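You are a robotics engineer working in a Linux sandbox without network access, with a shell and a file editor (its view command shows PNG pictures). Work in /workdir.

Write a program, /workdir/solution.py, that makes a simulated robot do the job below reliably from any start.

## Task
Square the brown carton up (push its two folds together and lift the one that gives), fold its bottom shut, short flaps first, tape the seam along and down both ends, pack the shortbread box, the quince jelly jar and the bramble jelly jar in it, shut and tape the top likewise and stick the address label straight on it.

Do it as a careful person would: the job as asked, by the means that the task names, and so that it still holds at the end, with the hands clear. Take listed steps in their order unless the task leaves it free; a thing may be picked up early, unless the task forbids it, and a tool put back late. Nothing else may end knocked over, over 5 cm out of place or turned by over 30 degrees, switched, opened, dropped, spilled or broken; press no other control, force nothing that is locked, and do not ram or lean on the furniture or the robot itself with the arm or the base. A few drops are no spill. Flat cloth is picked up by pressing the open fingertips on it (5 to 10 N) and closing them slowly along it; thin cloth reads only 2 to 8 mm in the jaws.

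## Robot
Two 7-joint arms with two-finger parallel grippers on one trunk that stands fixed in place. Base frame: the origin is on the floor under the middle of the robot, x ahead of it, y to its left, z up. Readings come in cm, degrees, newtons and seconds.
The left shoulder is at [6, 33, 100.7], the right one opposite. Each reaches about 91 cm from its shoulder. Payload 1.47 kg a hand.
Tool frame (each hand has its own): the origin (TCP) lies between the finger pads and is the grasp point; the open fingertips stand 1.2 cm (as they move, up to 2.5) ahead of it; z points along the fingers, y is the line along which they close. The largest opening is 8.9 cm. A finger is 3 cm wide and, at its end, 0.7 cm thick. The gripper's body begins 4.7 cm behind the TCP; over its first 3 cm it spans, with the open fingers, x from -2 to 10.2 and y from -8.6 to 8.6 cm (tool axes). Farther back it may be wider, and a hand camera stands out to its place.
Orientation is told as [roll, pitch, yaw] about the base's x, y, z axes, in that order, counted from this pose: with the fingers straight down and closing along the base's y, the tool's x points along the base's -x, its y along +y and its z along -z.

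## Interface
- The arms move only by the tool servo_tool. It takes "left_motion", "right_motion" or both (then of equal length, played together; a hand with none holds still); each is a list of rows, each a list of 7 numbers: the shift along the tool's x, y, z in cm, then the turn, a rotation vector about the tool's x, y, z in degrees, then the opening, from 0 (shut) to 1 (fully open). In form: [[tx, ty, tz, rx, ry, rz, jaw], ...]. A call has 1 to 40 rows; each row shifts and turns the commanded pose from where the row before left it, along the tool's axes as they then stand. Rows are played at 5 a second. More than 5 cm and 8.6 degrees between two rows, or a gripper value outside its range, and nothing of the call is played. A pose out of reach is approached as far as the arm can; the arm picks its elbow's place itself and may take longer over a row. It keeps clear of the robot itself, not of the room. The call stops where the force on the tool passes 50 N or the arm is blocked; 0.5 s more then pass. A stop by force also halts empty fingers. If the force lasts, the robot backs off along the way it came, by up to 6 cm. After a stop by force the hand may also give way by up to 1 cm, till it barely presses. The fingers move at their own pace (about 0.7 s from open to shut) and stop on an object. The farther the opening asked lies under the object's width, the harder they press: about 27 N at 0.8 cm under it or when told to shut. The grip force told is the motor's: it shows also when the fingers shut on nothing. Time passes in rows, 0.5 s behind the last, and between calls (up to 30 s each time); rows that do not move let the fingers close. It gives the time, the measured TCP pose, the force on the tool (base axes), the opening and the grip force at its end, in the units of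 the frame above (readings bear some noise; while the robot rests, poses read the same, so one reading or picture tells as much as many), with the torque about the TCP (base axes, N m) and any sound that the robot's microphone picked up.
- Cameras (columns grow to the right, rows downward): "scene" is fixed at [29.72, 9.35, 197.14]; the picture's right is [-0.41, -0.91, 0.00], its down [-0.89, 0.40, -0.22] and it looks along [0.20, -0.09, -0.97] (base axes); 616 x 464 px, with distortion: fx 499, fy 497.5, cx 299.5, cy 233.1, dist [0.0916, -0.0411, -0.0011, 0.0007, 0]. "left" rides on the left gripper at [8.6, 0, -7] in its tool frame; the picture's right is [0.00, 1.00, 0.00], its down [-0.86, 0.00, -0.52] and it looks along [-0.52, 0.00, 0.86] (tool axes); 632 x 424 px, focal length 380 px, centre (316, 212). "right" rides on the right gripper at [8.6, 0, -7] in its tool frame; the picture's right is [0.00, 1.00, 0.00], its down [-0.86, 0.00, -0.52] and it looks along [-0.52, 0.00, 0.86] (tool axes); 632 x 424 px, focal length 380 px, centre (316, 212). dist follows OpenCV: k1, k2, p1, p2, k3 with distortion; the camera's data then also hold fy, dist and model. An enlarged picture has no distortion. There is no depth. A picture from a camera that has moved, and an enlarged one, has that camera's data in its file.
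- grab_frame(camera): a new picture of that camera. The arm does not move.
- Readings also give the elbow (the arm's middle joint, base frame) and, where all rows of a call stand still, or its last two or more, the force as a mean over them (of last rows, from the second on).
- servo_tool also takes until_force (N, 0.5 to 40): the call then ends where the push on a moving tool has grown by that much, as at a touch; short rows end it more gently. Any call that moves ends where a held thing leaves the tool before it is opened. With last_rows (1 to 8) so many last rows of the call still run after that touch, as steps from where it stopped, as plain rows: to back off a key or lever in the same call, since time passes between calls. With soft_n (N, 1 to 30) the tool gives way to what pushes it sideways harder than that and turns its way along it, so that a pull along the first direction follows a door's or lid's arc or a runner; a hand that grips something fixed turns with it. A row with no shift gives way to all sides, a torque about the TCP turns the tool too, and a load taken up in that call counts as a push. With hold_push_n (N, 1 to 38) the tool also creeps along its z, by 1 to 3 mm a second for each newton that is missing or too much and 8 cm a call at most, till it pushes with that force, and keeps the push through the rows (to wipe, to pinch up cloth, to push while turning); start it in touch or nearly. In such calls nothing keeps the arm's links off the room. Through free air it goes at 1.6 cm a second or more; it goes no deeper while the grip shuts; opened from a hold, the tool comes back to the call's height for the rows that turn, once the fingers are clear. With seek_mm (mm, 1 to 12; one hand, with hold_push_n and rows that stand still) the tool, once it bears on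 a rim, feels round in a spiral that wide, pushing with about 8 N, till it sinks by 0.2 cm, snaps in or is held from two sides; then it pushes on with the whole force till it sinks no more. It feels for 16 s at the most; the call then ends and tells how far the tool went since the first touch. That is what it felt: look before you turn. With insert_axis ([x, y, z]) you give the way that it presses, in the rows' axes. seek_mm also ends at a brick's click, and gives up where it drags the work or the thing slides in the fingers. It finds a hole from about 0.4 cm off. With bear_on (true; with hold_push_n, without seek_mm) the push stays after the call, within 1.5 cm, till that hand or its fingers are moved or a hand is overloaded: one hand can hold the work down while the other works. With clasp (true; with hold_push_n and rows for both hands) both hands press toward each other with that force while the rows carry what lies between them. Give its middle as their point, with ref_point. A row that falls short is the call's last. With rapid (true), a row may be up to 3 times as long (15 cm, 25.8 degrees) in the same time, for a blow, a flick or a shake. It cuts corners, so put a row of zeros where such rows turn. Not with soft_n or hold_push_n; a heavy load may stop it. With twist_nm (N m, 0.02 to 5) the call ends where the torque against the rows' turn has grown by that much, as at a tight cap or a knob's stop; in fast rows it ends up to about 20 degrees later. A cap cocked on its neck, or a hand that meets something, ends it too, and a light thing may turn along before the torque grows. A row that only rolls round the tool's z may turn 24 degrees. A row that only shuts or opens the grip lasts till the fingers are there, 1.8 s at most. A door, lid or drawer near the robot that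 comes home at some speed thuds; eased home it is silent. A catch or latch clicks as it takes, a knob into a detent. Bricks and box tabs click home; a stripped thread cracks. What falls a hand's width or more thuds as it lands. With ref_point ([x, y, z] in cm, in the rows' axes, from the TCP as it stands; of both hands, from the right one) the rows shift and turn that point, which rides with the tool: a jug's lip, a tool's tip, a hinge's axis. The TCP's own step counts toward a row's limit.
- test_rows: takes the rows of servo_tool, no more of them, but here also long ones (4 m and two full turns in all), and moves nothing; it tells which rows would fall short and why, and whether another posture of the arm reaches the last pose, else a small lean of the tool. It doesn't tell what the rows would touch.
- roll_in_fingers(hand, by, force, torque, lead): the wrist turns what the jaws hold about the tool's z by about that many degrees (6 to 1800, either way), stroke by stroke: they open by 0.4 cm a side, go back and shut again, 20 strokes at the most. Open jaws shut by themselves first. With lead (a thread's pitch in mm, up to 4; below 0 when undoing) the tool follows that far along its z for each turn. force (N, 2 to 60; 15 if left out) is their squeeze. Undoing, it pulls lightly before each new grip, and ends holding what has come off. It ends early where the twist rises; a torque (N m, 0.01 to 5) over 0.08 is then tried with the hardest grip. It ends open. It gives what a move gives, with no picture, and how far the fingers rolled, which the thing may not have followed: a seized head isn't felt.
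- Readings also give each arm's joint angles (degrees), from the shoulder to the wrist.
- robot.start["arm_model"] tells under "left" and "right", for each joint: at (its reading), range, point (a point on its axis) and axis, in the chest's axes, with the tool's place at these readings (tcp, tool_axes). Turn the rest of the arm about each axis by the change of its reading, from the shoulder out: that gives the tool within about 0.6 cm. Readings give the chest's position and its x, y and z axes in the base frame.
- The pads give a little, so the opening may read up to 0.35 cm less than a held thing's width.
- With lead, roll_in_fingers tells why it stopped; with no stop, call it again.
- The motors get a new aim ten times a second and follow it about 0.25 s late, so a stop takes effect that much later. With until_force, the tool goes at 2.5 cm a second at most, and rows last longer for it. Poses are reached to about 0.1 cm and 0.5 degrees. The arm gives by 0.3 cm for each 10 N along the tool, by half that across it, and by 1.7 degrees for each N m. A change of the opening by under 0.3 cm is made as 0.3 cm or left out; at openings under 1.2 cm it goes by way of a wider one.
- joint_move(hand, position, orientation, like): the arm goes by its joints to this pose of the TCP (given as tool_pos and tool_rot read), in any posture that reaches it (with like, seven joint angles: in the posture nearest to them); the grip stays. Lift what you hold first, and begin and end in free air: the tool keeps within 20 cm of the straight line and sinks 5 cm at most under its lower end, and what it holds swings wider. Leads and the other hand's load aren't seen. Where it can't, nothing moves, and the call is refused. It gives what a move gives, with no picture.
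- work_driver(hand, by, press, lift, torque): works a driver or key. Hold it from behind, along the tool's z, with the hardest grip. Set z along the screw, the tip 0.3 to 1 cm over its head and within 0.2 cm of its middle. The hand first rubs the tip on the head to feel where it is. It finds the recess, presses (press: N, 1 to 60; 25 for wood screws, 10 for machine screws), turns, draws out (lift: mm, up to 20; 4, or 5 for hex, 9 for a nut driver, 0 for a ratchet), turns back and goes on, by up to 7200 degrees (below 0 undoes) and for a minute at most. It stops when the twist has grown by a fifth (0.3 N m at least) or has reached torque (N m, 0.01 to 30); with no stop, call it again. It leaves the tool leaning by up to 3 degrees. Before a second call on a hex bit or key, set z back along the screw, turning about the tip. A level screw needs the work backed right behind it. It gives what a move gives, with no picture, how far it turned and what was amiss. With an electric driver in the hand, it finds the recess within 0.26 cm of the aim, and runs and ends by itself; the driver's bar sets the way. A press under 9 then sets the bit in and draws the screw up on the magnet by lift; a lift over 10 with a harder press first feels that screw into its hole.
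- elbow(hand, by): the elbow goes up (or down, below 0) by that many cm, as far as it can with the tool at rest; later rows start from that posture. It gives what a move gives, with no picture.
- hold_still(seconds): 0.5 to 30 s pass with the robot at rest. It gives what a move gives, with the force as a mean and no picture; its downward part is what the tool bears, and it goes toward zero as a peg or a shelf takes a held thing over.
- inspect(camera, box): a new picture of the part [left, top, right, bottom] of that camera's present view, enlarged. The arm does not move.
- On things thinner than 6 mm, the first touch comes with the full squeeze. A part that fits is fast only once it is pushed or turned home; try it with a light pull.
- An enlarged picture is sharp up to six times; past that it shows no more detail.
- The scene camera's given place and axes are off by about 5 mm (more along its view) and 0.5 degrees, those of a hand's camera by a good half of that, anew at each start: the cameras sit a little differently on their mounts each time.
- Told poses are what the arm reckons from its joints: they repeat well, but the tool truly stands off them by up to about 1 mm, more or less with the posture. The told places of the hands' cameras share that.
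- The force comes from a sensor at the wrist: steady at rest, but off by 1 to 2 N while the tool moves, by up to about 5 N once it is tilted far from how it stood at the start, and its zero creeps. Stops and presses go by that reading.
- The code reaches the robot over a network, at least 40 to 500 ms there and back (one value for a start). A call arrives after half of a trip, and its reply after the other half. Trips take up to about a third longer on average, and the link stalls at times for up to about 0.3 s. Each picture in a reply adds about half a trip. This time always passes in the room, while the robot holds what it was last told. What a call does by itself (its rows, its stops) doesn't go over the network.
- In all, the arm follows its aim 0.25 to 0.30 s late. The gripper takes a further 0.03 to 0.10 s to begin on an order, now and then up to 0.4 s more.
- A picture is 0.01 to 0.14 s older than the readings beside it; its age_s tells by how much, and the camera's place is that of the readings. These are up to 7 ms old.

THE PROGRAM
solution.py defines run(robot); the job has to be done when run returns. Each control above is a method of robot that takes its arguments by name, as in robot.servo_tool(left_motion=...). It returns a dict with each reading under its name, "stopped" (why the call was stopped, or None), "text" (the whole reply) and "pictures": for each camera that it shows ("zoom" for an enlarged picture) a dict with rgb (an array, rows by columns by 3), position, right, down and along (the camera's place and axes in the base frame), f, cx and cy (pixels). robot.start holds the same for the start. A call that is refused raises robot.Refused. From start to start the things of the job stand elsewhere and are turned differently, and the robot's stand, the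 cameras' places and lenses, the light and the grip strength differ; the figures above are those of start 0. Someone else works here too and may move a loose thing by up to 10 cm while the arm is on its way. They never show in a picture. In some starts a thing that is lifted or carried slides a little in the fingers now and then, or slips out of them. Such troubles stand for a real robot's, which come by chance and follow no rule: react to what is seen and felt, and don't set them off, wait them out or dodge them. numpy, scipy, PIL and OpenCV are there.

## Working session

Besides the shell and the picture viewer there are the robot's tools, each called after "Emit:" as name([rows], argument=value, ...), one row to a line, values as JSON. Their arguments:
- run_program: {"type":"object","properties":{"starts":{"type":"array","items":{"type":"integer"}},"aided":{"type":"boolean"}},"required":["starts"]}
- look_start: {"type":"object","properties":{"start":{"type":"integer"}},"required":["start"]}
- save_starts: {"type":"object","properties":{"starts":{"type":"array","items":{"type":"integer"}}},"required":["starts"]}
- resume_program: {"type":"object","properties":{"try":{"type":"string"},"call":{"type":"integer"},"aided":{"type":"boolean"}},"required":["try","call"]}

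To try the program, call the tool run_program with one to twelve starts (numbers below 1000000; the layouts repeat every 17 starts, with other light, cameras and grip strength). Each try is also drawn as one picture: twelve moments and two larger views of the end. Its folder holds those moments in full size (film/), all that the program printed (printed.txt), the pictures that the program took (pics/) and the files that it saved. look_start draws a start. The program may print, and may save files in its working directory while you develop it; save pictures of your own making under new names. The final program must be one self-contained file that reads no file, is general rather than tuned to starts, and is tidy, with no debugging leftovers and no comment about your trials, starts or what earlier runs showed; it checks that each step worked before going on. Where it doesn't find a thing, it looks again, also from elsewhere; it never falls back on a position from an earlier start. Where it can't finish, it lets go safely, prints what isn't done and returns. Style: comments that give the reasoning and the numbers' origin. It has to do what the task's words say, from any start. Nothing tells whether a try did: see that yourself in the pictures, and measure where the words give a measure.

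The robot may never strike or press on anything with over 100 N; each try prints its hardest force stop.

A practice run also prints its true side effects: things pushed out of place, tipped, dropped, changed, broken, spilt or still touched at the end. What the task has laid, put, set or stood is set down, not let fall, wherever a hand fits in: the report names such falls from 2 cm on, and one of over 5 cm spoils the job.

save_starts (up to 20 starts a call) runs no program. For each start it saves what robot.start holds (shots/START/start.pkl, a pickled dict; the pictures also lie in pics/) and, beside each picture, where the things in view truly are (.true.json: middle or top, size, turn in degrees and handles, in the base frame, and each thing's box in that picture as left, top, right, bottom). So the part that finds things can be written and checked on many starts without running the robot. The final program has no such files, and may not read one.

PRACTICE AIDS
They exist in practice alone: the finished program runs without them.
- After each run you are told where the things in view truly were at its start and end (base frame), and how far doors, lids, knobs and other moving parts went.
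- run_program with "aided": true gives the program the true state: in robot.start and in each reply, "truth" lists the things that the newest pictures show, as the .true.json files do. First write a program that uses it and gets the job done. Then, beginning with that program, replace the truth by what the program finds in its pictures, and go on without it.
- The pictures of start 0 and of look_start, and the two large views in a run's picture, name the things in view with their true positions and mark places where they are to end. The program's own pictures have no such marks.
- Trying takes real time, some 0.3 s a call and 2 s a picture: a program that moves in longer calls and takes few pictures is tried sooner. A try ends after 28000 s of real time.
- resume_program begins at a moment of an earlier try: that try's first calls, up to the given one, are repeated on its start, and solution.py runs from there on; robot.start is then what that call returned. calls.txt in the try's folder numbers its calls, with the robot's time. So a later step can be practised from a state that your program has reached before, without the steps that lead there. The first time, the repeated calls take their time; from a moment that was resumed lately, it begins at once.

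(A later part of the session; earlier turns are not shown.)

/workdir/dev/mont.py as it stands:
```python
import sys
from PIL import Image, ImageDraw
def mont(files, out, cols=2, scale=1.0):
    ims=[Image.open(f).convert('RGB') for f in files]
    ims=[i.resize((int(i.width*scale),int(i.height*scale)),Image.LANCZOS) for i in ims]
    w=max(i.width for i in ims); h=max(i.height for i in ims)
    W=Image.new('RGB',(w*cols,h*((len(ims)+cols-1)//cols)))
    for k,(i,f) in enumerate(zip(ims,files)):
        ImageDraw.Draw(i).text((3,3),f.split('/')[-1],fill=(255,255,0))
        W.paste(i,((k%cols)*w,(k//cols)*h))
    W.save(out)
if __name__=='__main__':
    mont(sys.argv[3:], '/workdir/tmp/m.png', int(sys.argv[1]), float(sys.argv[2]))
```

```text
truly, at the end (base frame, cm): brown carton middle [67.9, -0.4, 78.7], turned -90.0 degrees; address label middle [58.8, -0.7, 83.5], turned 0.0 degrees; brown carton right top flap middle [61.7, -8.0, 82.9], turned to 89.7 degrees (shut 90.0, open 0.0); brown carton left top flap middle [61.7, 7.2, 82.9], turned to 89.7 degrees (shut 90.0, open 0.0); brown carton right wall middle [61.7, -11.1, 78.7], turned to 89.8 degrees (shut 90.0, open 0.0); brown carton left wall middle [61.7, 10.3, 78.7], turned to 89.8 degrees (shut 90.0, open 0.0); red tape gun middle [72.1, -28.9, 76.9], turned 5.0 degrees; label stand middle [72.9, -47.3, 77.7], turned -116.0 degrees; brown carton back top flap middle [58.6, -0.4, 83.3], turned to 90.1 degrees (shut 90.0, open 0.0); brown carton front top flap middle [64.8, -0.4, 83.3], turned to 90.1 degrees (shut 90.0, open 0.0); brown carton back wall middle [55.5, -0.4, 78.7], turned to 90.2 degrees (shut 90.0, open 0.0)
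truly, parts that move: brown carton back bottom flap turns from 90 (shut) to 0 (open) degrees: 0 at the start, 0 to 91.5 on the way, 90 at the end; brown carton front bottom flap turns from 90 (shut) to 0 (open) degrees: 0 at the start, 0 to 90.5 on the way, 90 at the end; brown carton left bottom flap turns from 90 (shut) to 0 (open) degrees: 0 at the start, 0 to 114.1 on the way, 89.6 at the end; brown carton back wall turns from 90 (shut) to 0 (open) degrees: 178 at the start, 45 to 178 on the way, 90.2 at the end; brown carton left wall turns from 90 (shut) to 0 (open) degrees: 2 at the start, 2 to 135 on the way, 89.8 at the end; brown carton left top flap turns from 90 (shut) to 0 (open) degrees: 0 at the start, -4.4 to 108.9 on the way, 89.7 at the end; brown carton back top flap turns from 90 (shut) to 0 (open) degrees: 0 at the start, -7.1 to 90.4 on the way, 90.1 at the end; brown carton front top flap turns from 90 (shut) to 0 (open) degrees: 0 at the start, -0.2 to 91.9 on the way, 90.1 at the end
The carton is packed, taped and labelled.

start 228: the program ran to its end; ended at 1650 s after 668 calls; force stops 0; side effects: none; picture: runs/124_start228/film.png
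truly, at the start (base frame, cm): brown carton middle [61.8, 20.3, 74.2], turned -75.0 degrees; shortbread box middle [75.4, 40.4, 76.2], turned -26.0 degrees; brown carton inside top [58.0, 19.3, 80.3], turned -75.0 degrees; quince jelly jar middle [62.7, 39.0, 77.0], turned -6.0 degrees; bramble jelly jar middle [57.9, 55.7, 77.0], turned -175.0 degrees; address label middle [66.7, -32.0, 81.5], turned -125.0 degrees; brown carton back bottom flap middle [57.5, 6.8, 75.0], turned to 0.0 degrees (shut 90.0, open 0.0); brown carton back wall middle [64.9, 8.8, 75.0], turned to 178.0 degrees (shut 90.0, open 0.0); brown carton front bottom flap middle [54.4, 18.4, 74.2], turned to 0.0 degrees (shut 90.0, open 0.0); red tape gun middle [71.9, -13.8, 76.9], turned 5.0 degrees; brown carton left bottom flap middle [53.6, 22.8, 74.8], turned to 0.0 degrees (shut 90.0, open 0.0); brown carton back top flap middle [72.3, 10.8, 75.0], turned to 0.0 degrees (shut 90.0, open 0.0); brown carton left wall middle [60.6, 24.7, 74.8], turned to 2.0 degrees (shut 90.0, open 0.0); label stand middle [68.9, -33.5, 77.7], turned -125.0 degrees; brown carton left top flap middle [67.6, 26.6, 74.8], turned to 0.0 degrees (shut 90.0, open 0.0)
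truly, at the end (base frame, cm): brown carton middle [67.8, 14.9, 78.7], turned -90.0 degrees; address label middle [58.6, 14.6, 83.5], turned 0.0 degrees; brown carton left top flap middle [61.6, 22.5, 82.9], turned to 89.6 degrees (shut 90.0, open 0.0); brown carton back top flap middle [58.5, 14.8, 83.3], turned to 90.0 degrees (shut 90.0, open 0.0); brown carton left wall middle [61.6, 25.5, 78.7], turned to 89.7 degrees (shut 90.0, open 0.0); brown carton front top flap middle [64.7, 14.9, 83.3], turned to 90.0 degrees (shut 90.0, open 0.0); brown carton back wall middle [55.4, 14.8, 78.7], turned to 90.3 degrees (shut 90.0, open 0.0); label stand middle [68.9, -33.5, 77.7], turned -125.0 degrees; brown carton right top flap middle [61.6, 7.2, 82.9], turned to 89.6 degrees (shut 90.0, open 0.0); brown carton right wall middle [61.6, 4.2, 78.7], turned to 89.7 degrees (shut 90.0, open 0.0); red tape gun middle [72.5, -13.8, 76.9], turned 5.0 degrees
truly, parts that move: brown carton back bottom flap turns from 90 (shut) to 0 (open) degrees: 0 at the start, 0 to 91.2 on the way, 90 at the end; brown carton back wall turns from 90 (shut) to 0 (open) degrees: 178 at the start, 45 to 178 on the way, 90.3 at the end; brown carton front bottom flap turns from 90 (shut) to 0 (open) degrees: 0 at the start, 0 to 90.5 on the way, 90 at the end; brown carton left bottom flap turns from 90 (shut) to 0 (open) degrees: 0 at the start, 0 to 114.9 on the way, 89.6 at the end; brown carton back top flap turns from 90 (shut) to 0 (open) degrees: 0 at the start, -4.9 to 90.5 on the way, 90 at the end; brown carton left wall turns from 90 (shut) to 0 (open) degrees: 2 at the start, 2 to 135 on the way, 89.7 at the end; brown carton left top flap turns from 90 (shut) to 0 (open) degrees: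 0 at the start, -3.3 to 114.7 on the way, 89.6 at the end; brown carton front top flap turns from 90 (shut) to 0 (open) degrees: 0 at the start, -0.2 to 91.9 on the way, 90 at the end
The carton is packed, taped and labelled.

start 229: the program ran to its end; ended at 1351 s after 644 calls; force stops 0; side effects: none; picture: runs/124_start229/film.png
truly, at the start (base frame, cm): shortbread box middle [76.1, 34.0, 76.2], turned -95.0 degrees; brown carton inside top [57.7, 7.6, 80.3], turned -78.0 degrees; quince jelly jar middle [65.2, 43.5, 77.0], turned 23.0 degrees; bramble jelly jar middle [59.6, 25.1, 77.0], turned 85.0 degrees; address label middle [60.8, -39.8, 81.5], turned -83.0 degrees; brown carton back bottom flap middle [56.7, -4.9, 75.0], turned to 0.0 degrees (shut 90.0, open 0.0); brown carton front bottom flap middle [54.1, 6.8, 74.2], turned to 0.0 degrees (shut 90.0, open 0.0); brown carton left bottom flap middle [53.5, 11.3, 74.8], turned to 0.0 degrees (shut 90.0, open 0.0); brown carton back wall middle [64.1, -3.3, 75.0], turned to 178.0 degrees (shut 90.0, open 0.0); brown carton left wall middle [60.6, 12.8, 74.8], turned to 2.0 degrees (shut 90.0, open 0.0)
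truly, at the end (base frame, cm): brown carton middle [67.8, 4.7, 78.7], turned -90.0 degrees; address label middle [58.6, 4.5, 83.5], turned 0.0 degrees; brown carton left top flap middle [61.6, 12.3, 82.9], turned to 89.7 degrees (shut 90.0, open 0.0); label stand middle [63.5, -39.4, 77.7], turned -83.0 degrees; brown carton left wall middle [61.6, 15.4, 78.7], turned to 89.7 degrees (shut 90.0, open 0.0); brown carton back top flap middle [58.5, 4.7, 83.3], turned to 90.1 degrees (shut 90.0, open 0.0); red tape gun middle [72.2, -23.7, 76.9], turned 5.0 degrees; brown carton front top flap middle [64.7, 4.7, 83.3], turned to 90.1 degrees (shut 90.0, open 0.0); brown carton right top flap middle [61.6, -2.9, 82.9], turned to 89.7 degrees (shut 90.0, open 0.0); brown carton right wall middle [61.6, -6.0, 78.7], turned to 89.7 degrees (shut 90.0, open 0.0); brown carton back wall middle [55.4, 4.7, 78.7], turned to 90.3 degrees (shut 90.0, open 0.0)
truly, parts that move: brown carton back bottom flap turns from 90 (shut) to 0 (open) degrees: 0 at the start, 0 to 91.3 on the way, 90 at the end; brown carton front bottom flap turns from 90 (shut) to 0 (open) degrees: 0 at the start, 0 to 90.5 on the way, 90 at the end; brown carton left bottom flap turns from 90 (shut) to 0 (open) degrees: 0 at the start, 0 to 114.2 on the way, 89.6 at the end; brown carton back wall turns from 90 (shut) to 0 (open) degrees: 178 at the start, 45 to 178 on the way, 90.3 at the end; brown carton left wall turns from 90 (shut) to 0 (open) degrees: 2 at the start, 2 to 135 on the way, 89.7 at the end; brown carton left top flap turns from 90 (shut) to 0 (open) degrees: 0 at the start, -3 to 114.4 on the way, 89.7 at the end; brown carton front top flap turns from 90 (shut) to 0 (open) degrees: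 0 at the start, -0.2 to 91.9 on the way, 90.1 at the end; brown carton right bottom flap turns from 90 (shut) to 0 (open) degrees: -0 at the start, -0 to 113.5 on the way, 89.6 at the end
The carton is packed, taped and labelled.

start 230: the program ran to its end; ended at 1437 s after 639 calls; force stops 0; side effects: none; picture: runs/124_start230/film.png
truly, at the start (base frame, cm): brown carton middle [63.1, 8.6, 74.2], turned -84.0 degrees; shortbread box middle [75.5, 30.1, 76.2], turned -141.0 degrees; brown carton inside top [59.2, 8.2, 80.3], turned -84.0 degrees; quince jelly jar middle [63.8, 24.5, 77.0], turned -90.0 degrees; bramble jelly jar middle [60.6, 37.9, 77.0], turned -154.0 degrees; address label middle [65.4, -40.3, 81.5], turned -126.0 degrees; brown carton back bottom flap middle [56.8, -4.1, 75.0], turned to 0.0 degrees (shut 90.0, open 0.0); brown carton back wall middle [64.4, -3.3, 75.0], turned to 178.0 degrees (shut 90.0, open 0.0); brown carton front bottom flap middle [55.5, 7.8, 74.2], turned to 0.0 degrees (shut 90.0, open 0.0); brown carton left bottom flap middle [55.5, 12.4, 74.8], turned to 0.0 degrees (shut 90.0, open 0.0); brown carton back top flap middle [72.0, -2.5, 75.0], turned to 0.0 degrees (shut 90.0, open 0.0); brown carton left wall middle [62.7, 13.1, 74.8], turned to 2.0 degrees (shut 90.0, open 0.0); red tape gun middle [71.9, -23.8, 76.9], turned 5.0 degrees; brown carton front top flap middle [70.7, 9.4, 74.2], turned to 0.0 degrees (shut 90.0, open 0.0); brown carton left top flap middle [69.9, 13.8, 74.8], turned to 0.0 degrees (shut 90.0, open 0.0)
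truly, at the end (base frame, cm): brown carton middle [67.9, 4.7, 78.7], turned -90.0 degrees; address label middle [58.7, 4.5, 83.5], turned 0.0 degrees; brown carton left top flap middle [61.7, 12.3, 82.9], turned to 89.7 degrees (shut 90.0, open 0.0); brown carton left wall middle [61.7, 15.4, 78.7], turned to 89.6 degrees (shut 90.0, open 0.0); label stand middle [67.6, -41.9, 77.7], turned -126.0 degrees; brown carton back top flap middle [58.6, 4.6, 83.3], turned to 90.1 degrees (shut 90.0, open 0.0); red tape gun middle [71.3, -22.7, 76.9], turned 4.0 degrees; brown carton front top flap middle [64.8, 4.7, 83.3], turned to 90.1 degrees (shut 90.0, open 0.0); brown carton right top flap middle [61.7, -2.9, 82.9], turned to 89.7 degrees (shut 90.0, open 0.0); brown carton right wall middle [61.6, -6.0, 78.7], turned to 89.6 degrees (shut 90.0, open 0.0); brown carton back wall middle [55.5, 4.6, 78.7], turned to 90.4 degrees (shut 90.0, open 0.0)
truly, parts that move: brown carton back bottom flap turns from 90 (shut) to 0 (open) degrees: 0 at the start, 0 to 91.7 on the way, 90 at the end; brown carton back wall turns from 90 (shut) to 0 (open) degrees: 178 at the start, 45 to 178 on the way, 90.4 at the end; brown carton front bottom flap turns from 90 (shut) to 0 (open) degrees: 0 at the start, 0 to 90.5 on the way, 90 at the end; brown carton left bottom flap turns from 90 (shut) to 0 (open) degrees: 0 at the start, 0 to 114.2 on the way, 89.6 at the end; brown carton back top flap turns from 90 (shut) to 0 (open) degrees: 0 at the start, -6.1 to 90.5 on the way, 90.1 at the end; brown carton left wall turns from 90 (shut) to 0 (open) degrees: 2 at the start, 2 to 135 on the way, 89.6 at the end; brown carton front top flap turns from 90 (shut) to 0 (open) degrees: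 0 at the start, -0.3 to 91.9 on the way, 90.1 at the end; brown carton left top flap turns from 90 (shut) to 0 (open) degrees: 0 at the start, -2.1 to 114.3 on the way, 89.7 at the end
The carton is packed, taped and labelled.

start 231: the program ran to its end; ended at 1652 s after 668 calls; force stops 0; side effects: none; picture: runs/124_start231/film.png
truly, at the start (base frame, cm): brown carton middle [69.6, 13.1, 74.2], turned -93.0 degrees; shortbread box middle [74.4, 40.1, 76.2], turned 44.0 degrees; brown carton inside top [65.7, 13.2, 80.3], turned -93.0 degrees; quince jelly jar middle [71.7, 29.5, 77.0], turned 78.0 degrees; bramble jelly jar middle [59.6, 46.8, 77.0], turned 139.0 degrees; address label middle [72.6, -37.1, 81.5], turned -77.0 degrees; brown carton right bottom flap middle [61.6, -3.1, 74.4], turned to -0.0 degrees (shut 90.0, open 0.0); brown carton back bottom flap middle [61.4, 1.4, 75.0], turned to 0.0 degrees (shut 90.0, open 0.0); brown carton back wall middle [69.1, 1.1, 75.0], turned to 178.0 degrees (shut 90.0, open 0.0); red tape gun middle [71.9, -18.8, 76.9], turned 5.0 degrees; brown carton front bottom flap middle [62.0, 13.4, 74.2], turned to 0.0 degrees (shut 90.0, open 0.0); brown carton left bottom flap middle [62.6, 17.9, 74.8], turned to 0.0 degrees (shut 90.0, open 0.0); brown carton back top flap middle [76.7, 0.7, 75.0], turned to 0.0 degrees (shut 90.0, open 0.0); brown carton left wall middle [69.8, 17.6, 74.8], turned to 2.0 degrees (shut 90.0, open 0.0)
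truly, at the end (base frame, cm): brown carton middle [67.9, 9.4, 78.7], turned -90.0 degrees; address label middle [58.8, 9.1, 83.5], turned 0.0 degrees; brown carton left top flap middle [61.7, 17.0, 82.9], turned to 89.7 degrees (shut 90.0, open 0.0); brown carton left wall middle [61.7, 20.1, 78.7], turned to 89.8 degrees (shut 90.0, open 0.0); brown carton back top flap middle [58.6, 9.4, 83.3], turned to 90.1 degrees (shut 90.0, open 0.0); brown carton front top flap middle [64.8, 9.4, 83.3], turned to 90.1 degrees (shut 90.0, open 0.0); brown carton back wall middle [55.5, 9.4, 78.7], turned to 90.2 degrees (shut 90.0, open 0.0); label stand middle [75.2, -36.5, 77.7], turned -77.0 degrees; red tape gun middle [71.1, -17.8, 76.9], turned 6.0 degrees; brown carton right top flap middle [61.7, 1.8, 82.9], turned to 89.7 degrees (shut 90.0, open 0.0); brown carton right wall middle [61.7, -1.3, 78.7], turned to 89.8 degrees (shut 90.0, open 0.0)
truly, parts that move: brown carton right bottom flap turns from 90 (shut) to 0 (open) degrees: -0 at the start, -0 to 113.4 on the way, 89.6 at the end; brown carton back bottom flap turns from 90 (shut) to 0 (open) degrees: 0 at the start, 0 to 91.4 on the way, 90 at the end; brown carton back wall turns from 90 (shut) to 0 (open) degrees: 178 at the start, 45 to 178 on the way, 90.2 at the end; brown carton front bottom flap turns from 90 (shut) to 0 (open) degrees: 0 at the start, 0 to 90.5 on the way, 90 at the end; brown carton left bottom flap turns from 90 (shut) to 0 (open) degrees: 0 at the start, 0 to 114.3 on the way, 89.6 at the end; brown carton back top flap turns from 90 (shut) to 0 (open) degrees: 0 at the start, -3.5 to 90.5 on the way, 90.1 at the end; brown carton left wall turns from 90 (shut) to 0 (open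) degrees: 2 at the start, 2 to 135 on the way, 89.8 at the end; brown carton left top flap turns from 90 (shut) to 0 (open) degrees: 0 at the start, -2.8 to 114.8 on the way, 89.7 at the end
The carton is packed, taped and labelled.

start 232: the program ran to its end; ended at 1485 s after 653 calls; force stops 0; side effects: none; picture: runs/124_start232/film.png
truly, at the start (base frame, cm): brown carton middle [63.3, 10.5, 74.2], turned -78.0 degrees; shortbread box middle [75.7, 28.1, 76.2], turned -73.0 degrees; brown carton inside top [59.4, 9.7, 80.3], turned -78.0 degrees; quince jelly jar middle [62.1, 31.0, 77.0], turned -106.0 degrees; bramble jelly jar middle [61.1, 40.5, 77.0], turned 42.0 degrees; address label middle [59.4, -41.9, 81.5], turned -114.0 degrees; brown carton back bottom flap middle [58.3, -2.8, 75.0], turned to 0.0 degrees (shut 90.0, open 0.0); brown carton front bottom flap middle [55.8, 8.9, 74.2], turned to 0.0 degrees (shut 90.0, open 0.0); brown carton back wall middle [65.7, -1.3, 75.0], turned to 178.0 degrees (shut 90.0, open 0.0); brown carton left bottom flap middle [55.3, 13.4, 74.8], turned to 0.0 degrees (shut 90.0, open 0.0); brown carton back top flap middle [73.2, 0.3, 75.0], turned to 0.0 degrees (shut 90.0, open 0.0); brown carton left wall middle [62.4, 14.9, 74.8], turned to 2.0 degrees (shut 90.0, open 0.0); red tape gun middle [71.9, -23.8, 76.9], turned 5.0 degrees; brown carton front top flap middle [70.8, 12.0, 74.2], turned to 0.0 degrees (shut 90.0, open 0.0); brown carton left top flap middle [69.5, 16.4, 74.8], turned to 0.0 degrees (shut 90.0, open 0.0); label stand middle [61.9, -43.0, 77.7], turned -114.0 degrees
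truly, at the end (base frame, cm): brown carton middle [67.8, 4.5, 78.7], turned -90.0 degrees; address label middle [58.7, 4.3, 83.5], turned -1.0 degrees; brown carton left top flap middle [61.7, 12.1, 82.9], turned to 89.7 degrees (shut 90.0, open 0.0); brown carton left wall middle [61.6, 15.2, 78.7], turned to 89.6 degrees (shut 90.0, open 0.0); label stand middle [61.9, -43.0, 77.7], turned -114.0 degrees; brown carton back top flap middle [58.5, 4.5, 83.3], turned to 90.1 degrees (shut 90.0, open 0.0); red tape gun middle [72.0, -23.8, 76.9], turned 4.0 degrees; brown carton front top flap middle [64.7, 4.5, 83.3], turned to 90.1 degrees (shut 90.0, open 0.0); brown carton right top flap middle [61.6, -3.1, 82.9], turned to 89.7 degrees (shut 90.0, open 0.0); brown carton right wall middle [61.6, -6.2, 78.7], turned to 89.6 degrees (shut 90.0, open 0.0); brown carton back wall middle [55.4, 4.5, 78.7], turned to 90.4 degrees (shut 90.0, open 0.0)
truly, parts that move: brown carton back bottom flap turns from 90 (shut) to 0 (open) degrees: 0 at the start, 0 to 91.7 on the way, 90 at the end; brown carton front bottom flap turns from 90 (shut) to 0 (open) degrees: 0 at the start, 0 to 90.5 on the way, 90 at the end; brown carton back wall turns from 90 (shut) to 0 (open) degrees: 178 at the start, 45 to 178 on the way, 90.4 at the end; brown carton left bottom flap turns from 90 (shut) to 0 (open) degrees: 0 at the start, 0 to 113.9 on the way, 89.6 at the end; brown carton back top flap turns from 90 (shut) to 0 (open) degrees: 0 at the start, -1.2 to 90.5 on the way, 90.1 at the end; brown carton left wall turns from 90 (shut) to 0 (open) degrees: 2 at the start, 2 to 135 on the way, 89.6 at the end; brown carton front top flap turns from 90 (shut) to 0 (open)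 degrees: 0 at the start, 0 to 91.9 on the way, 90.1 at the end; brown carton left top flap turns from 90 (shut) to 0 (open) degrees: 0 at the start, -2.3 to 113.7 on the way, 89.7 at the end
The carton is packed, taped and labelled.

start 233: the program ran to its end; ended at 1341 s after 669 calls; force stops 0; side effects: none; picture: runs/124_start233/film.png
truly, at the start (base frame, cm): brown carton middle [63.1, 5.5, 74.2], turned -93.0 degrees; shortbread box middle [80.2, 31.0, 76.2], turned -96.0 degrees; brown carton inside top [59.1, 5.7, 80.3], turned -93.0 degrees; quince jelly jar middle [64.6, 27.2, 77.0], turned -2.0 degrees; bramble jelly jar middle [59.7, 41.1, 77.0], turned 84.0 degrees; address label middle [76.6, -40.1, 81.5], turned -84.0 degrees; brown carton back bottom flap middle [54.7, -6.1, 75.0], turned to 0.0 degrees (shut 90.0, open 0.0); brown carton back wall middle [62.3, -6.5, 75.0], turned to 178.0 degrees (shut 90.0, open 0.0); brown carton left bottom flap middle [56.1, 10.4, 74.8], turned to 0.0 degrees (shut 90.0, open 0.0); brown carton front bottom flap middle [55.4, 5.9, 74.2], turned to 0.0 degrees (shut 90.0, open 0.0); brown carton back top flap middle [70.0, -7.0, 75.0], turned to 0.0 degrees (shut 90.0, open 0.0); brown carton left wall middle [63.3, 10.0, 74.8], turned to 2.0 degrees (shut 90.0, open 0.0); red tape gun middle [71.9, -23.8, 76.9], turned 5.0 degrees; brown carton front top flap middle [70.7, 5.0, 74.2], turned to 0.0 degrees (shut 90.0, open 0.0); brown carton left top flap middle [70.6, 9.5, 74.8], turned to 0.0 degrees (shut 90.0, open 0.0)
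truly, at the end (base frame, cm): brown carton middle [67.9, 4.6, 78.7], turned -90.0 degrees; address label middle [58.8, 4.2, 83.5], turned 0.0 degrees; brown carton left top flap middle [61.7, 12.3, 82.9], turned to 89.8 degrees (shut 90.0, open 0.0); brown carton left wall middle [61.7, 15.3, 78.7], turned to 89.7 degrees (shut 90.0, open 0.0); brown carton back top flap middle [58.6, 4.6, 83.3], turned to 90.2 degrees (shut 90.0, open 0.0); red tape gun middle [72.0, -23.5, 76.9], turned 5.0 degrees; brown carton front top flap middle [64.8, 4.7, 83.3], turned to 90.1 degrees (shut 90.0, open 0.0); brown carton right top flap middle [61.7, -3.0, 82.9], turned to 89.8 degrees (shut 90.0, open 0.0); brown carton right wall middle [61.6, -6.0, 78.7], turned to 89.7 degrees (shut 90.0, open 0.0); brown carton back wall middle [55.5, 4.6, 78.7], turned to 90.3 degrees (shut 90.0, open 0.0); label stand middle [79.3, -39.8, 77.7], turned -84.0 degrees
truly, parts that move: brown carton back bottom flap turns from 90 (shut) to 0 (open) degrees: 0 at the start, 0 to 91.4 on the way, 90 at the end; brown carton back wall turns from 90 (shut) to 0 (open) degrees: 178 at the start, 45 to 178 on the way, 90.3 at the end; brown carton left bottom flap turns from 90 (shut) to 0 (open) degrees: 0 at the start, 0 to 114.2 on the way, 89.6 at the end; brown carton front bottom flap turns from 90 (shut) to 0 (open) degrees: 0 at the start, 0 to 90.5 on the way, 90 at the end; brown carton back top flap turns from 90 (shut) to 0 (open) degrees: 0 at the start, -5.4 to 90.5 on the way, 90.2 at the end; brown carton left wall turns from 90 (shut) to 0 (open) degrees: 2 at the start, 2 to 135 on the way, 89.7 at the end; brown carton front top flap turns from 90 (shut) to 0 (open) degrees: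 0 at the start, -0.2 to 91.9 on the way, 90.1 at the end; brown carton left top flap turns from 90 (shut) to 0 (open) degrees: 0 at the start, -2.4 to 114.8 on the way, 89.8 at the end
The carton is packed, taped and labelled.

start 234: the program ran to its end; ended at 1603 s after 656 calls; force stops 0; side effects: none; picture: runs/124_start234/film.png
truly, at the start (base frame, cm): shortbread box middle [78.0, 35.6, 76.2], turned 115.0 degrees; brown carton inside top [65.2, 16.4, 80.3], turned -103.0 degrees; quince jelly jar middle [63.5, 36.3, 77.0], turned 1.0 degrees; bramble jelly jar middle [57.3, 51.8, 77.0], turned -129.0 degrees; address label middle [61.2, -36.4, 81.5], turned -59.0 degrees; brown carton right bottom flap middle [58.3, 1.1, 74.4], turned to -0.0 degrees (shut 90.0, open 0.0); brown carton back bottom flap middle [58.9, 5.6, 75.0], turned to 0.0 degrees (shut 90.0, open 0.0); brown carton left bottom flap middle [63.0, 21.6, 74.8], turned to 0.0 degrees (shut 90.0, open 0.0); brown carton front bottom flap middle [61.6, 17.2, 74.2], turned to 0.0 degrees (shut 90.0, open 0.0); brown carton back wall middle [66.4, 3.9, 75.0], turned to 178.0 degrees (shut 90.0, open 0.0)
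truly, at the end (base frame, cm): brown carton middle [68.0, 9.7, 78.7], turned -90.0 degrees; address label middle [58.7, 9.5, 83.5], turned -1.0 degrees; brown carton left top flap middle [61.8, 17.3, 82.9], turned to 89.7 degrees (shut 90.0, open 0.0); brown carton left wall middle [61.8, 20.4, 78.7], turned to 89.7 degrees (shut 90.0, open 0.0); label stand middle [63.5, -35.0, 77.7], turned -59.0 degrees; brown carton back top flap middle [58.7, 9.7, 83.3], turned to 90.1 degrees (shut 90.0, open 0.0); brown carton front top flap middle [64.9, 9.7, 83.3], turned to 90.1 degrees (shut 90.0, open 0.0); brown carton back wall middle [55.6, 9.7, 78.7], turned to 90.3 degrees (shut 90.0, open 0.0); red tape gun middle [71.9, -18.7, 76.9], turned 4.0 degrees; brown carton right top flap middle [61.7, 2.1, 82.9], turned to 89.7 degrees (shut 90.0, open 0.0); brown carton right wall middle [61.7, -1.0, 78.7], turned to 89.7 degrees (shut 90.0, open 0.0)
truly, parts that move: brown carton right bottom flap turns from 90 (shut) to 0 (open) degrees: -0 at the start, -0 to 113.4 on the way, 89.6 at the end; brown carton back bottom flap turns from 90 (shut) to 0 (open) degrees: 0 at the start, 0 to 91.5 on the way, 90 at the end; brown carton left bottom flap turns from 90 (shut) to 0 (open) degrees: 0 at the start, 0 to 114.5 on the way, 89.6 at the end; brown carton front bottom flap turns from 90 (shut) to 0 (open) degrees: 0 at the start, 0 to 90.5 on the way, 90 at the end; brown carton back wall turns from 90 (shut) to 0 (open) degrees: 178 at the start, 45 to 178 on the way, 90.3 at the end; brown carton left wall turns from 90 (shut) to 0 (open) degrees: 2 at the start, 2 to 135 on the way, 89.7 at the end; brown carton left top flap turns from 90 (shut) to 0 (open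) degrees: 0 at the start, -3 to 114.4 on the way, 89.7 at the end; brown carton front top flap turns from 90 (shut) to 0 (open) degrees: 0 at the start, -0.5 to 91.9 on the way, 90.1 at the end
The carton is packed, taped and labelled.

start 235: the program ran to its end; ended at 1798 s after 829 calls; force stops 0; side effects: none; picture: runs/124_start235/film.png
truly, at the start (base frame, cm): brown carton middle [62.9, -3.2, 74.2], turned -96.0 degrees; shortbread box middle [78.1, 17.1, 76.2], turned 78.0 degrees; brown carton inside top [59.0, -2.8, 80.3], turned -96.0 degrees; quince jelly jar middle [58.7, 18.5, 77.0], turned -88.0 degrees; bramble jelly jar middle [56.5, 30.4, 77.0], turned 97.0 degrees; address label middle [73.0, -49.1, 81.5], turned -88.0 degrees; brown carton back bottom flap middle [54.0, -14.3, 75.0], turned to 0.0 degrees (shut 90.0, open 0.0); brown carton back wall middle [61.6, -15.1, 75.0], turned to 178.0 degrees (shut 90.0, open 0.0); brown carton front bottom flap middle [55.3, -2.3, 74.2], turned to 0.0 degrees (shut 90.0, open 0.0); brown carton left bottom flap middle [56.2, 2.1, 74.8], turned to 0.0 degrees (shut 90.0, open 0.0); brown carton left wall middle [63.4, 1.3, 74.8], turned to 2.0 degrees (shut 90.0, open 0.0); brown carton back top flap middle [69.2, -16.0, 75.0], turned to 0.0 degrees (shut 90.0, open 0.0); brown carton front top flap middle [70.5, -4.0, 74.2], turned to 0.0 degrees (shut 90.0, open 0.0); brown carton left top flap middle [70.6, 0.5, 74.8], turned to 0.0 degrees (shut 90.0, open 0.0); red tape gun middle [71.9, -33.8, 76.9], turned 5.0 degrees
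truly, at the end (base frame, cm): brown carton middle [67.9, -5.0, 78.7], turned -90.0 degrees; address label middle [58.8, -5.5, 83.5], turned 0.0 degrees; brown carton right top flap middle [61.7, -12.6, 82.9], turned to 89.7 degrees (shut 90.0, open 0.0); brown carton right wall middle [61.6, -15.6, 78.7], turned to 89.7 degrees (shut 90.0, open 0.0); brown carton back top flap middle [58.6, -5.0, 83.3], turned to 90.1 degrees (shut 90.0, open 0.0); brown carton front top flap middle [64.8, -5.0, 83.3], turned to 90.1 degrees (shut 90.0, open 0.0); brown carton left top flap middle [61.7, 2.7, 82.9], turned to 89.7 degrees (shut 90.0, open 0.0); brown carton back wall middle [55.5, -5.0, 78.7], turned to 90.3 degrees (shut 90.0, open 0.0); brown carton left wall middle [61.7, 5.7, 78.7], turned to 89.7 degrees (shut 90.0, open 0.0); red tape gun middle [80.5, -38.9, 76.7], turned -177.0 degrees; label stand middle [75.7, -49.1, 77.7], turned -88.0 degrees
truly, parts that move: brown carton back bottom flap turns from 90 (shut) to 0 (open) degrees: 0 at the start, 0 to 91.9 on the way, 90 at the end; brown carton back wall turns from 90 (shut) to 0 (open) degrees: 178 at the start, 45 to 178 on the way, 90.3 at the end; brown carton front bottom flap turns from 90 (shut) to 0 (open) degrees: 0 at the start, 0 to 90.5 on the way, 90 at the end; brown carton left bottom flap turns from 90 (shut) to 0 (open) degrees: 0 at the start, 0 to 113.5 on the way, 89.6 at the end; brown carton left wall turns from 90 (shut) to 0 (open) degrees: 2 at the start, 2 to 135 on the way, 89.7 at the end; brown carton back top flap turns from 90 (shut) to 0 (open) degrees: 0 at the start, -5 to 90.5 on the way, 90.1 at the end; brown carton front top flap turns from 90 (shut) to 0 (open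) degrees: 0 at the start, -0.3 to 91.9 on the way, 90.1 at the end; brown carton left top flap turns from 90 (shut) to 0 (open) degrees: 0 at the start, -3.2 to 113.4 on the way, 89.7 at the end
Stopped, since the arm met something or fell short. Not done: putting the tape gun back.
```

```bash
cd /workdir && ls runs/124_start235 | head; ls runs/124_start235/pics | wc -l; head -c 1200 runs/124_start235/calls.txt; echo; grep -n -i -E "thud|slip|left the|stopped|block|short" runs/124_start235/calls.txt | cut -c1-220 | head -50
```

```text
calls.txt
film
film.png
pics
printed.txt
solution.py
242
1 3.7 s joint_move
2 7.5 s joint_move
3 9.3 s joint_move
4 9.5 s grab_frame
5 11.4 s joint_move
6 13.3 s joint_move
7 13.5 s grab_frame
8 15.4 s joint_move
9 18.7 s joint_move
10 18.9 s grab_frame
11 20.9 s joint_move
12 22.1 s joint_move
13 23.9 s servo_tool
14 25.6 s servo_tool
15 29.3 s servo_tool
16 31.0 s servo_tool
17 32.3 s joint_move
18 33.2 s servo_tool
19 34.5 s joint_move
20 35.9 s servo_tool
21 36.0 s grab_frame
22 37.1 s servo_tool
23 38.6 s servo_tool
24 42.1 s servo_tool
25 43.6 s servo_tool
26 45.5 s servo_tool
27 48.0 s servo_tool
28 49.3 s servo_tool
29 51.0 s servo_tool
30 52.2 s servo_tool
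31 52.4 s grab_frame
32 53.6 s servo_tool
33 54.5 s servo_tool
34 56.9 s joint_move
35 58.4 s servo_tool
36 58.5 s grab_frame
37 60.2 s servo_tool
38 64.2 s joint_move
39 65.9 s servo_tool
40 66.8 s servo_tool
41 70.3 s servo_tool
42 71.8 s servo_tool
43 74.5 s servo_tool
44 76.9 s servo_tool
45 78.2 s servo_tool
46 80.0 s servo_tool
47 81.5 s servo_tool
48 81.7 s grab_frame
49 83.5 s servo_tool
50 86.5 s joint_move
51 86.7 s grab_frame
52 89.0 s joint_move
53 91.1 s joint_move
54 92.9 s servo_tool
55 93.0 s grab_frame
56 95.3 s joint_move
57 98.9 s joint_move
58 99.1 s grab_f
```

View /workdir/runs/124_start235/film.png

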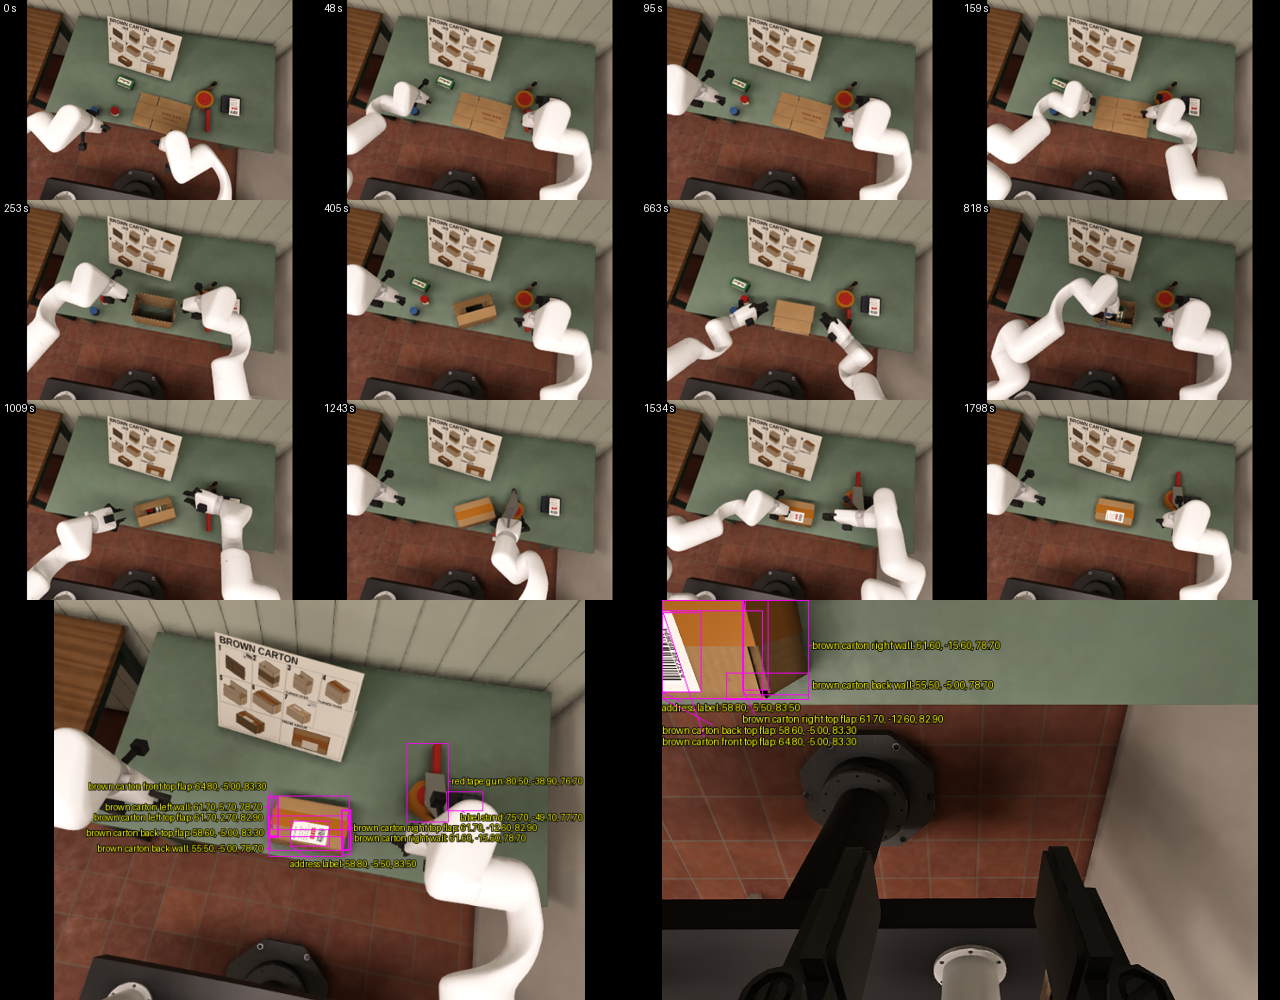

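```bash
cd /workdir && awk '$2>1215 && $2<1440' runs/124_start235/calls.txt | awk '{printf "%s:%s:%s  ", $1,$2,substr($4,1,5)} END{print ""}'; ls runs/124_start235/pics | grep png | tail -50 | tr '\n' ' '; ls runs/124_start235/film; cat src/dbg.py
```

```text
557:1215.8:servo  558:1217.9:servo  559:1219.4:servo  560:1224.9:joint  561:1226.2:servo  562:1226.4:grab_  563:1230.6:joint  564:1230.8:grab_  565:1232.8:joint  566:1237.8:joint  567:1238.0:grab_  568:1240.4:joint  569:1242.5:joint  570:1242.7:grab_  571:1245.0:joint  572:1253.8:joint  573:1255.3:servo  574:1256.7:servo  575:1260.3:servo  576:1261.8:servo  577:1263.7:servo  578:1266.7:servo  579:1270.4:joint  580:1274.6:joint  581:1274.8:grab_  582:1279.1:joint  583:1279.3:grab_  584:1281.2:joint  585:1286.8:joint  586:1287.0:grab_  587:1289.3:joint  588:1291.5:joint  589:1291.7:grab_  590:1294.0:joint  591:1304.0:joint  592:1305.5:servo  593:1306.8:servo  594:1311.0:servo  595:1312.5:servo  596:1321.1:servo  597:1322.6:servo  598:1325.6:joint  599:1329.8:joint  600:1331.5:servo  601:1331.6:grab_  602:1335.9:joint  603:1336.1:grab_  604:1338.0:joint  605:1344.3:joint  606:1344.5:grab_  607:1346.7:joint  608:1349.0:joint  609:1349.2:grab_  610:1351.5:joint  611:1358.4:joint  612:1359.9:servo  613:1362.2:servo  614:1364.4:servo  615:1366.0:servo  616:1367.1:servo  617:1370.0:servo  618:1371.9:joint  619:1376.0:joint  620:1377.5:servo  621:1377.7:grab_  622:1382.0:joint  623:1382.2:grab_  624:1384.3:joint  625:1389.9:joint  626:1390.0:grab_  627:1392.2:joint  628:1394.5:joint  629:1394.7:grab_  630:1397.0:joint  631:1403.4:joint  632:1404.9:servo  633:1407.2:servo  634:1409.9:servo  635:1410.8:servo  636:1411.8:servo  637:1414.7:servo  638:1416.5:joint  639:1418.7:joint  640:1418.9:grab_  641:1421.9:joint  642:1424.0:joint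  643:1425.5:servo  644:1425.7:grab_  645:1428.8:joint  646:1435.8:servo  
534_right.png 546_right.png 597_right.png 599_right.png 602_right.png 606_right.png 623_right.png 625_right.png 628_right.png 632_right.png 643_right.png 645_right.png 648_right.png 651_right.png 664_right.png 666_right.png 669_right.png 672_right.png 684_right.png 687_right.png 690_right.png 693_right.png 704_left.png 708_right.png 719_left.png 724_right.png 727_left.png 730_right.png 733_left.png 736_right.png 747_left.png 807_left.png 811_right.png 814_left.png 818_right.png 820_right.png 823_right.png 826_right.png 838_right.png 840_right.png 843_right.png 846_right.png 859_right.png 861_right.png 864_right.png 867_right.png 879_right.png 881_right.png 884_right.png 887_right.png 00_0s.png
01_48s.png
02_95s.png
03_159s.png
04_253s.png
05_405s.png
06_663s.png
07_818s.png
08_1009s.png
09_1243s.png
10_1534s.png
11_1798s.png


# ======================= development overlay =======================
import json, pickle, base64, traceback, time
from PIL import Image
FIRST, LAST, STATE = 0, 99, None
#CONFIG
def log(*a):
    with open('log.txt', 'a') as f: print(*a, file=f)
class Spy:
    def __init__(s, r): s.r = r; s.start = r.start; s.Refused = r.Refused; s.n = 0; s.T = {}; s.pic = 0; s.t = 0
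    def __getattr__(s, name):
        def call(**kw):
            import sys
            fr = sys._getframe(1); who = []
            while fr and len(who) < 2:
                if fr.f_code.co_name not in ('move', 'go', 'shift', 'grip', 'approach', 'picture', 'look', 'travel', 'ready', '<listcomp>', '<lambda>', 'roll', 'press'): who.append(f'{fr.f_code.co_name}:{fr.f_lineno}')
                fr = fr.f_back
            try: r = getattr(s.r, name)(**kw)
            except s.Refused as e: s.n += 1; log(s.n, 'REFUSED', name, who, e); raise
            s.n += 1; f = lambda a, n=1: ','.join(f'{x:.{n}f}' for x in a)
            if name == 'grab_frame':
                p = r['pictures'][kw['camera']]; nm = f'v{s.n:03d}_{kw["camera"]}'
                json.dump({k: (v.tolist() if hasattr(v, 'tolist') else v) for k, v in p.items() if k != 'rgb'} | {'truth': r.get('truth')}, open(nm + '.json', 'w')); Image.fromarray(p['rgb']).save(nm + '.png')
                s.T.update({t['name']: t for t in r.get('truth') or []}); log(s.n, 'PIC', nm, who[0])
                return r
            hands = [h for h in HANDS if h + '_motion' in kw or kw.get('hand') == h]
            extra = [l[:150] for l in r['text'].split('\n') if not l.startswith(('left_', 'right_', 'chest', 't:', 'left joints', 'right joints', 'stops so far', 'hardest'))]
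            log(s.n, f"[{r['t']:.0f}]", who[0], *[f"{h[0].upper()} {f(r[h+'_tool_pos'])} F {f(r[h+'_ft_force'], 0)} w{r[h+'_grip_width']:.1f} j {f(r[h+'_joint angles'], 0)}" for h in hands], *[e.replace('the force on the tool changed by as much as was asked; the commanded pose now is', 'TOUCH').replace('; the commanded pose is now the measured one', '') for e in extra])
            return r
        return call
_find, _fit = find, fit
SPY = None
def fit(views, shape, table, pose, *a, **kw):
    r = _fit(views, shape, table, pose, *a, **kw)
    log('   FIT', shape.colour, f'lv{shape.level:.1f}', np.round(shape.form[:3], 0).tolist(), '->', np.round(r.at[:2], 2).tolist(), round(r.yaw, 1), np.round(r.form, 1 if len(r.form) < 5 else 0).tolist(), f'm{r.match:.2f}')
    return r
_see = Job.see_carton
def see(self, *shapes):
    try: return _see(self, *shapes)
    finally:
        c = SPY.T.get('brown carton')
        if c: log('   TRUE', c['centre'], c['yaw'], c['tilt'], *[''.join(w[0] for w in k.split()[2:]) + f"={t['now']:.0f}" for k, t in sorted(SPY.T.items()) if 'now' in t and abs(t['now']) > 2.5])
        SPY.T.clear()
Job.see_carton = see
_wd = Job.withdraw
def wd(self):
    import sys
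    e = sys.exc_info()[1]
    if e: log('!! ', type(e).__name__, e, [f'{f.name}:{f.lineno}' for f in traceback.extract_tb(e.__traceback__)][-4:])
    _wd(self)
Job.withdraw = wd
_steps = Job.steps
def dump(job):
    d = dict(table=job.table, mounts=job.mounts, free=np.packbits(job.free).tobytes(), goods={g.name: tuple(f) for g, f in job.goods.items()}, **{k: tuple(getattr(job, k)) for k in ('carton', 'gun', 'label')})
    d['extra'] = {k: tuple(v) for k, v in vars(job).items() if isinstance(v, Found) and k not in d}
    return base64.b85encode(__import__('zlib').compress(pickle.dumps(d))).decode()
def restore(job, text):
    d = pickle.loads(__import__('zlib').decompress(base64.b85decode(text)))
    job.table, job.mounts = d['table'], d['mounts']
    job.free = np.unpackbits(np.frombuffer(d['free'], np.uint8)).reshape(len(PLAN_X), -1) > 0
    job.goods = {g: Found(*d['goods'][g.name]) for g in GOODS if g.name in d['goods']}
    for k in ('carton', 'gun', 'label'): setattr(job, k, Found(*d[k]))
    for k, v in d['extra'].items(): setattr(job, k, Found(*v))
    for h in HANDS: job.arms.aim[h] = job.arms.aim[h]._replace(jaw=min(1, job.arms.width(h) / STROKE))
def steps(self):
    if STATE: restore(self, STATE[0]); SPY.n = STATE[1]
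    def wrapped(i, name, f):
        def g():
            log('=====', i, name, 'call', SPY.n)
            if i: open(f'state{i}.txt', 'w').write(repr((dump(self), SPY.n)))
            f()
            if i == LAST: open(f'state{i+1}.txt', 'w').write(repr((dump(self), SPY.n)))
            if i == 1: log('   MOUNTS', round(self.table, 2), *[(np.degrees(m[:3]).round(2).tolist(), m[3:].round(2).tolist()) for m in self.mounts.values()])
        return name, g
    return [wrapped(i, *s) for i, s in enumerate(_steps(self)) if FIRST <= i <= LAST]
Job.steps = steps
_run = run
def run(robot):
    global SPY
    SPY = Spy(robot); _run(SPY); log('===== end', SPY.n)
_ha = Job.see_handle
def ha(self):
    a = _ha(self); P = self.arms.measured('right'); t = SPY.T.get('red tape gun')
    log('   HANDLE', np.round(a, 2).tolist(), t and np.concatenate([P.axes.T @ (vec(*c) - P.at) for c in (t['centre'], t['handles'][0])]).round(1).tolist()); return a
Job.see_handle = ha
```

```bash
cd /workdir && P=runs/124_start235/pics; python dev/mont.py 4 0.62 $P/546_right.png $P/597_right.png $P/599_right.png $P/602_right.png $P/606_right.png $P/623_right.png $P/628_right.png $P/632_right.png $P/643_right.png $P/648_right.png $P/884_right.png $P/887_right.png; awk '$1>=515 && $1<=562' runs/124_start235/calls.txt | awk '{printf "%s:%s:%s  ", $1,$2,substr($4,1,5)} END{print ""}'; cat dev/st.py
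```

```text
515:1114.8:servo  516:1115.7:servo  517:1116.7:servo  518:1117.6:servo  519:1118.5:servo  520:1119.6:servo  521:1123.5:servo  522:1124.4:servo  523:1125.3:servo  524:1126.4:servo  525:1127.6:servo  526:1130.9:servo  527:1132.8:servo  528:1134.1:servo  529:1136.2:servo  530:1138.7:servo  531:1143.6:servo  532:1146.9:servo  533:1149.7:servo  534:1151.9:joint  535:1155.3:joint  536:1160.3:joint  537:1162.0:servo  538:1162.2:grab_  539:1166.5:joint  540:1166.6:grab_  541:1168.7:joint  542:1174.0:joint  543:1174.1:grab_  544:1176.3:joint  545:1178.6:joint  546:1178.8:grab_  547:1180.6:servo  548:1182.4:joint  549:1189.8:joint  550:1191.3:servo  551:1192.6:servo  552:1197.3:servo  553:1198.8:servo  554:1208.2:servo  555:1211.5:servo  556:1214.3:servo  557:1215.8:servo  558:1217.9:servo  559:1219.4:servo  560:1224.9:joint  561:1226.2:servo  562:1226.4:grab_  
import json, sys, glob, re, numpy as np
from PIL import Image
exec(open('/workdir/src/p0_head.py').read() + open('/workdir/src/p1_see.py').read())
def V(p):
    d = json.load(open(p + '.json')); d['rgb'] = np.array(Image.open(p + '.png').convert('RGB')); return View(d, np.zeros(6))
for r in sys.argv[1:]:
    d = glob.glob('/workdir/runs/' + r + '*')[0]
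    pics = re.findall(r'PIC (\S+) (search_gun|overviews)', open(d + '/log.txt').read())
    for i, (p, w) in enumerate(pics):
        if w == 'overviews' and i + 2 < len(pics) and pics[i + 1][1] == 'search_gun':
            v = V(f'{d}/{p}')
            a = [find([v], s, 74, vec(69.5, v.eye[1]), radius=40) for s in GUN_STANCES]; g = max(a, key=lambda f: f.match)
            vs = [V(f'{d}/{q}') for q, _ in pics[i + 1:i + 3]]
            b = [find(vs, s, 74, g.at, radius=12) for s in GUN_STANCES]; h = max(b, key=lambda f: f.match)
            print(r, p, ' '.join(f'{f.match:.2f}' for f in a), '|', ' '.join(f'{f.match:.2f}' for f in b), '|', h.at[:2].round(1), round(h.yaw), h.form.round(1))
```

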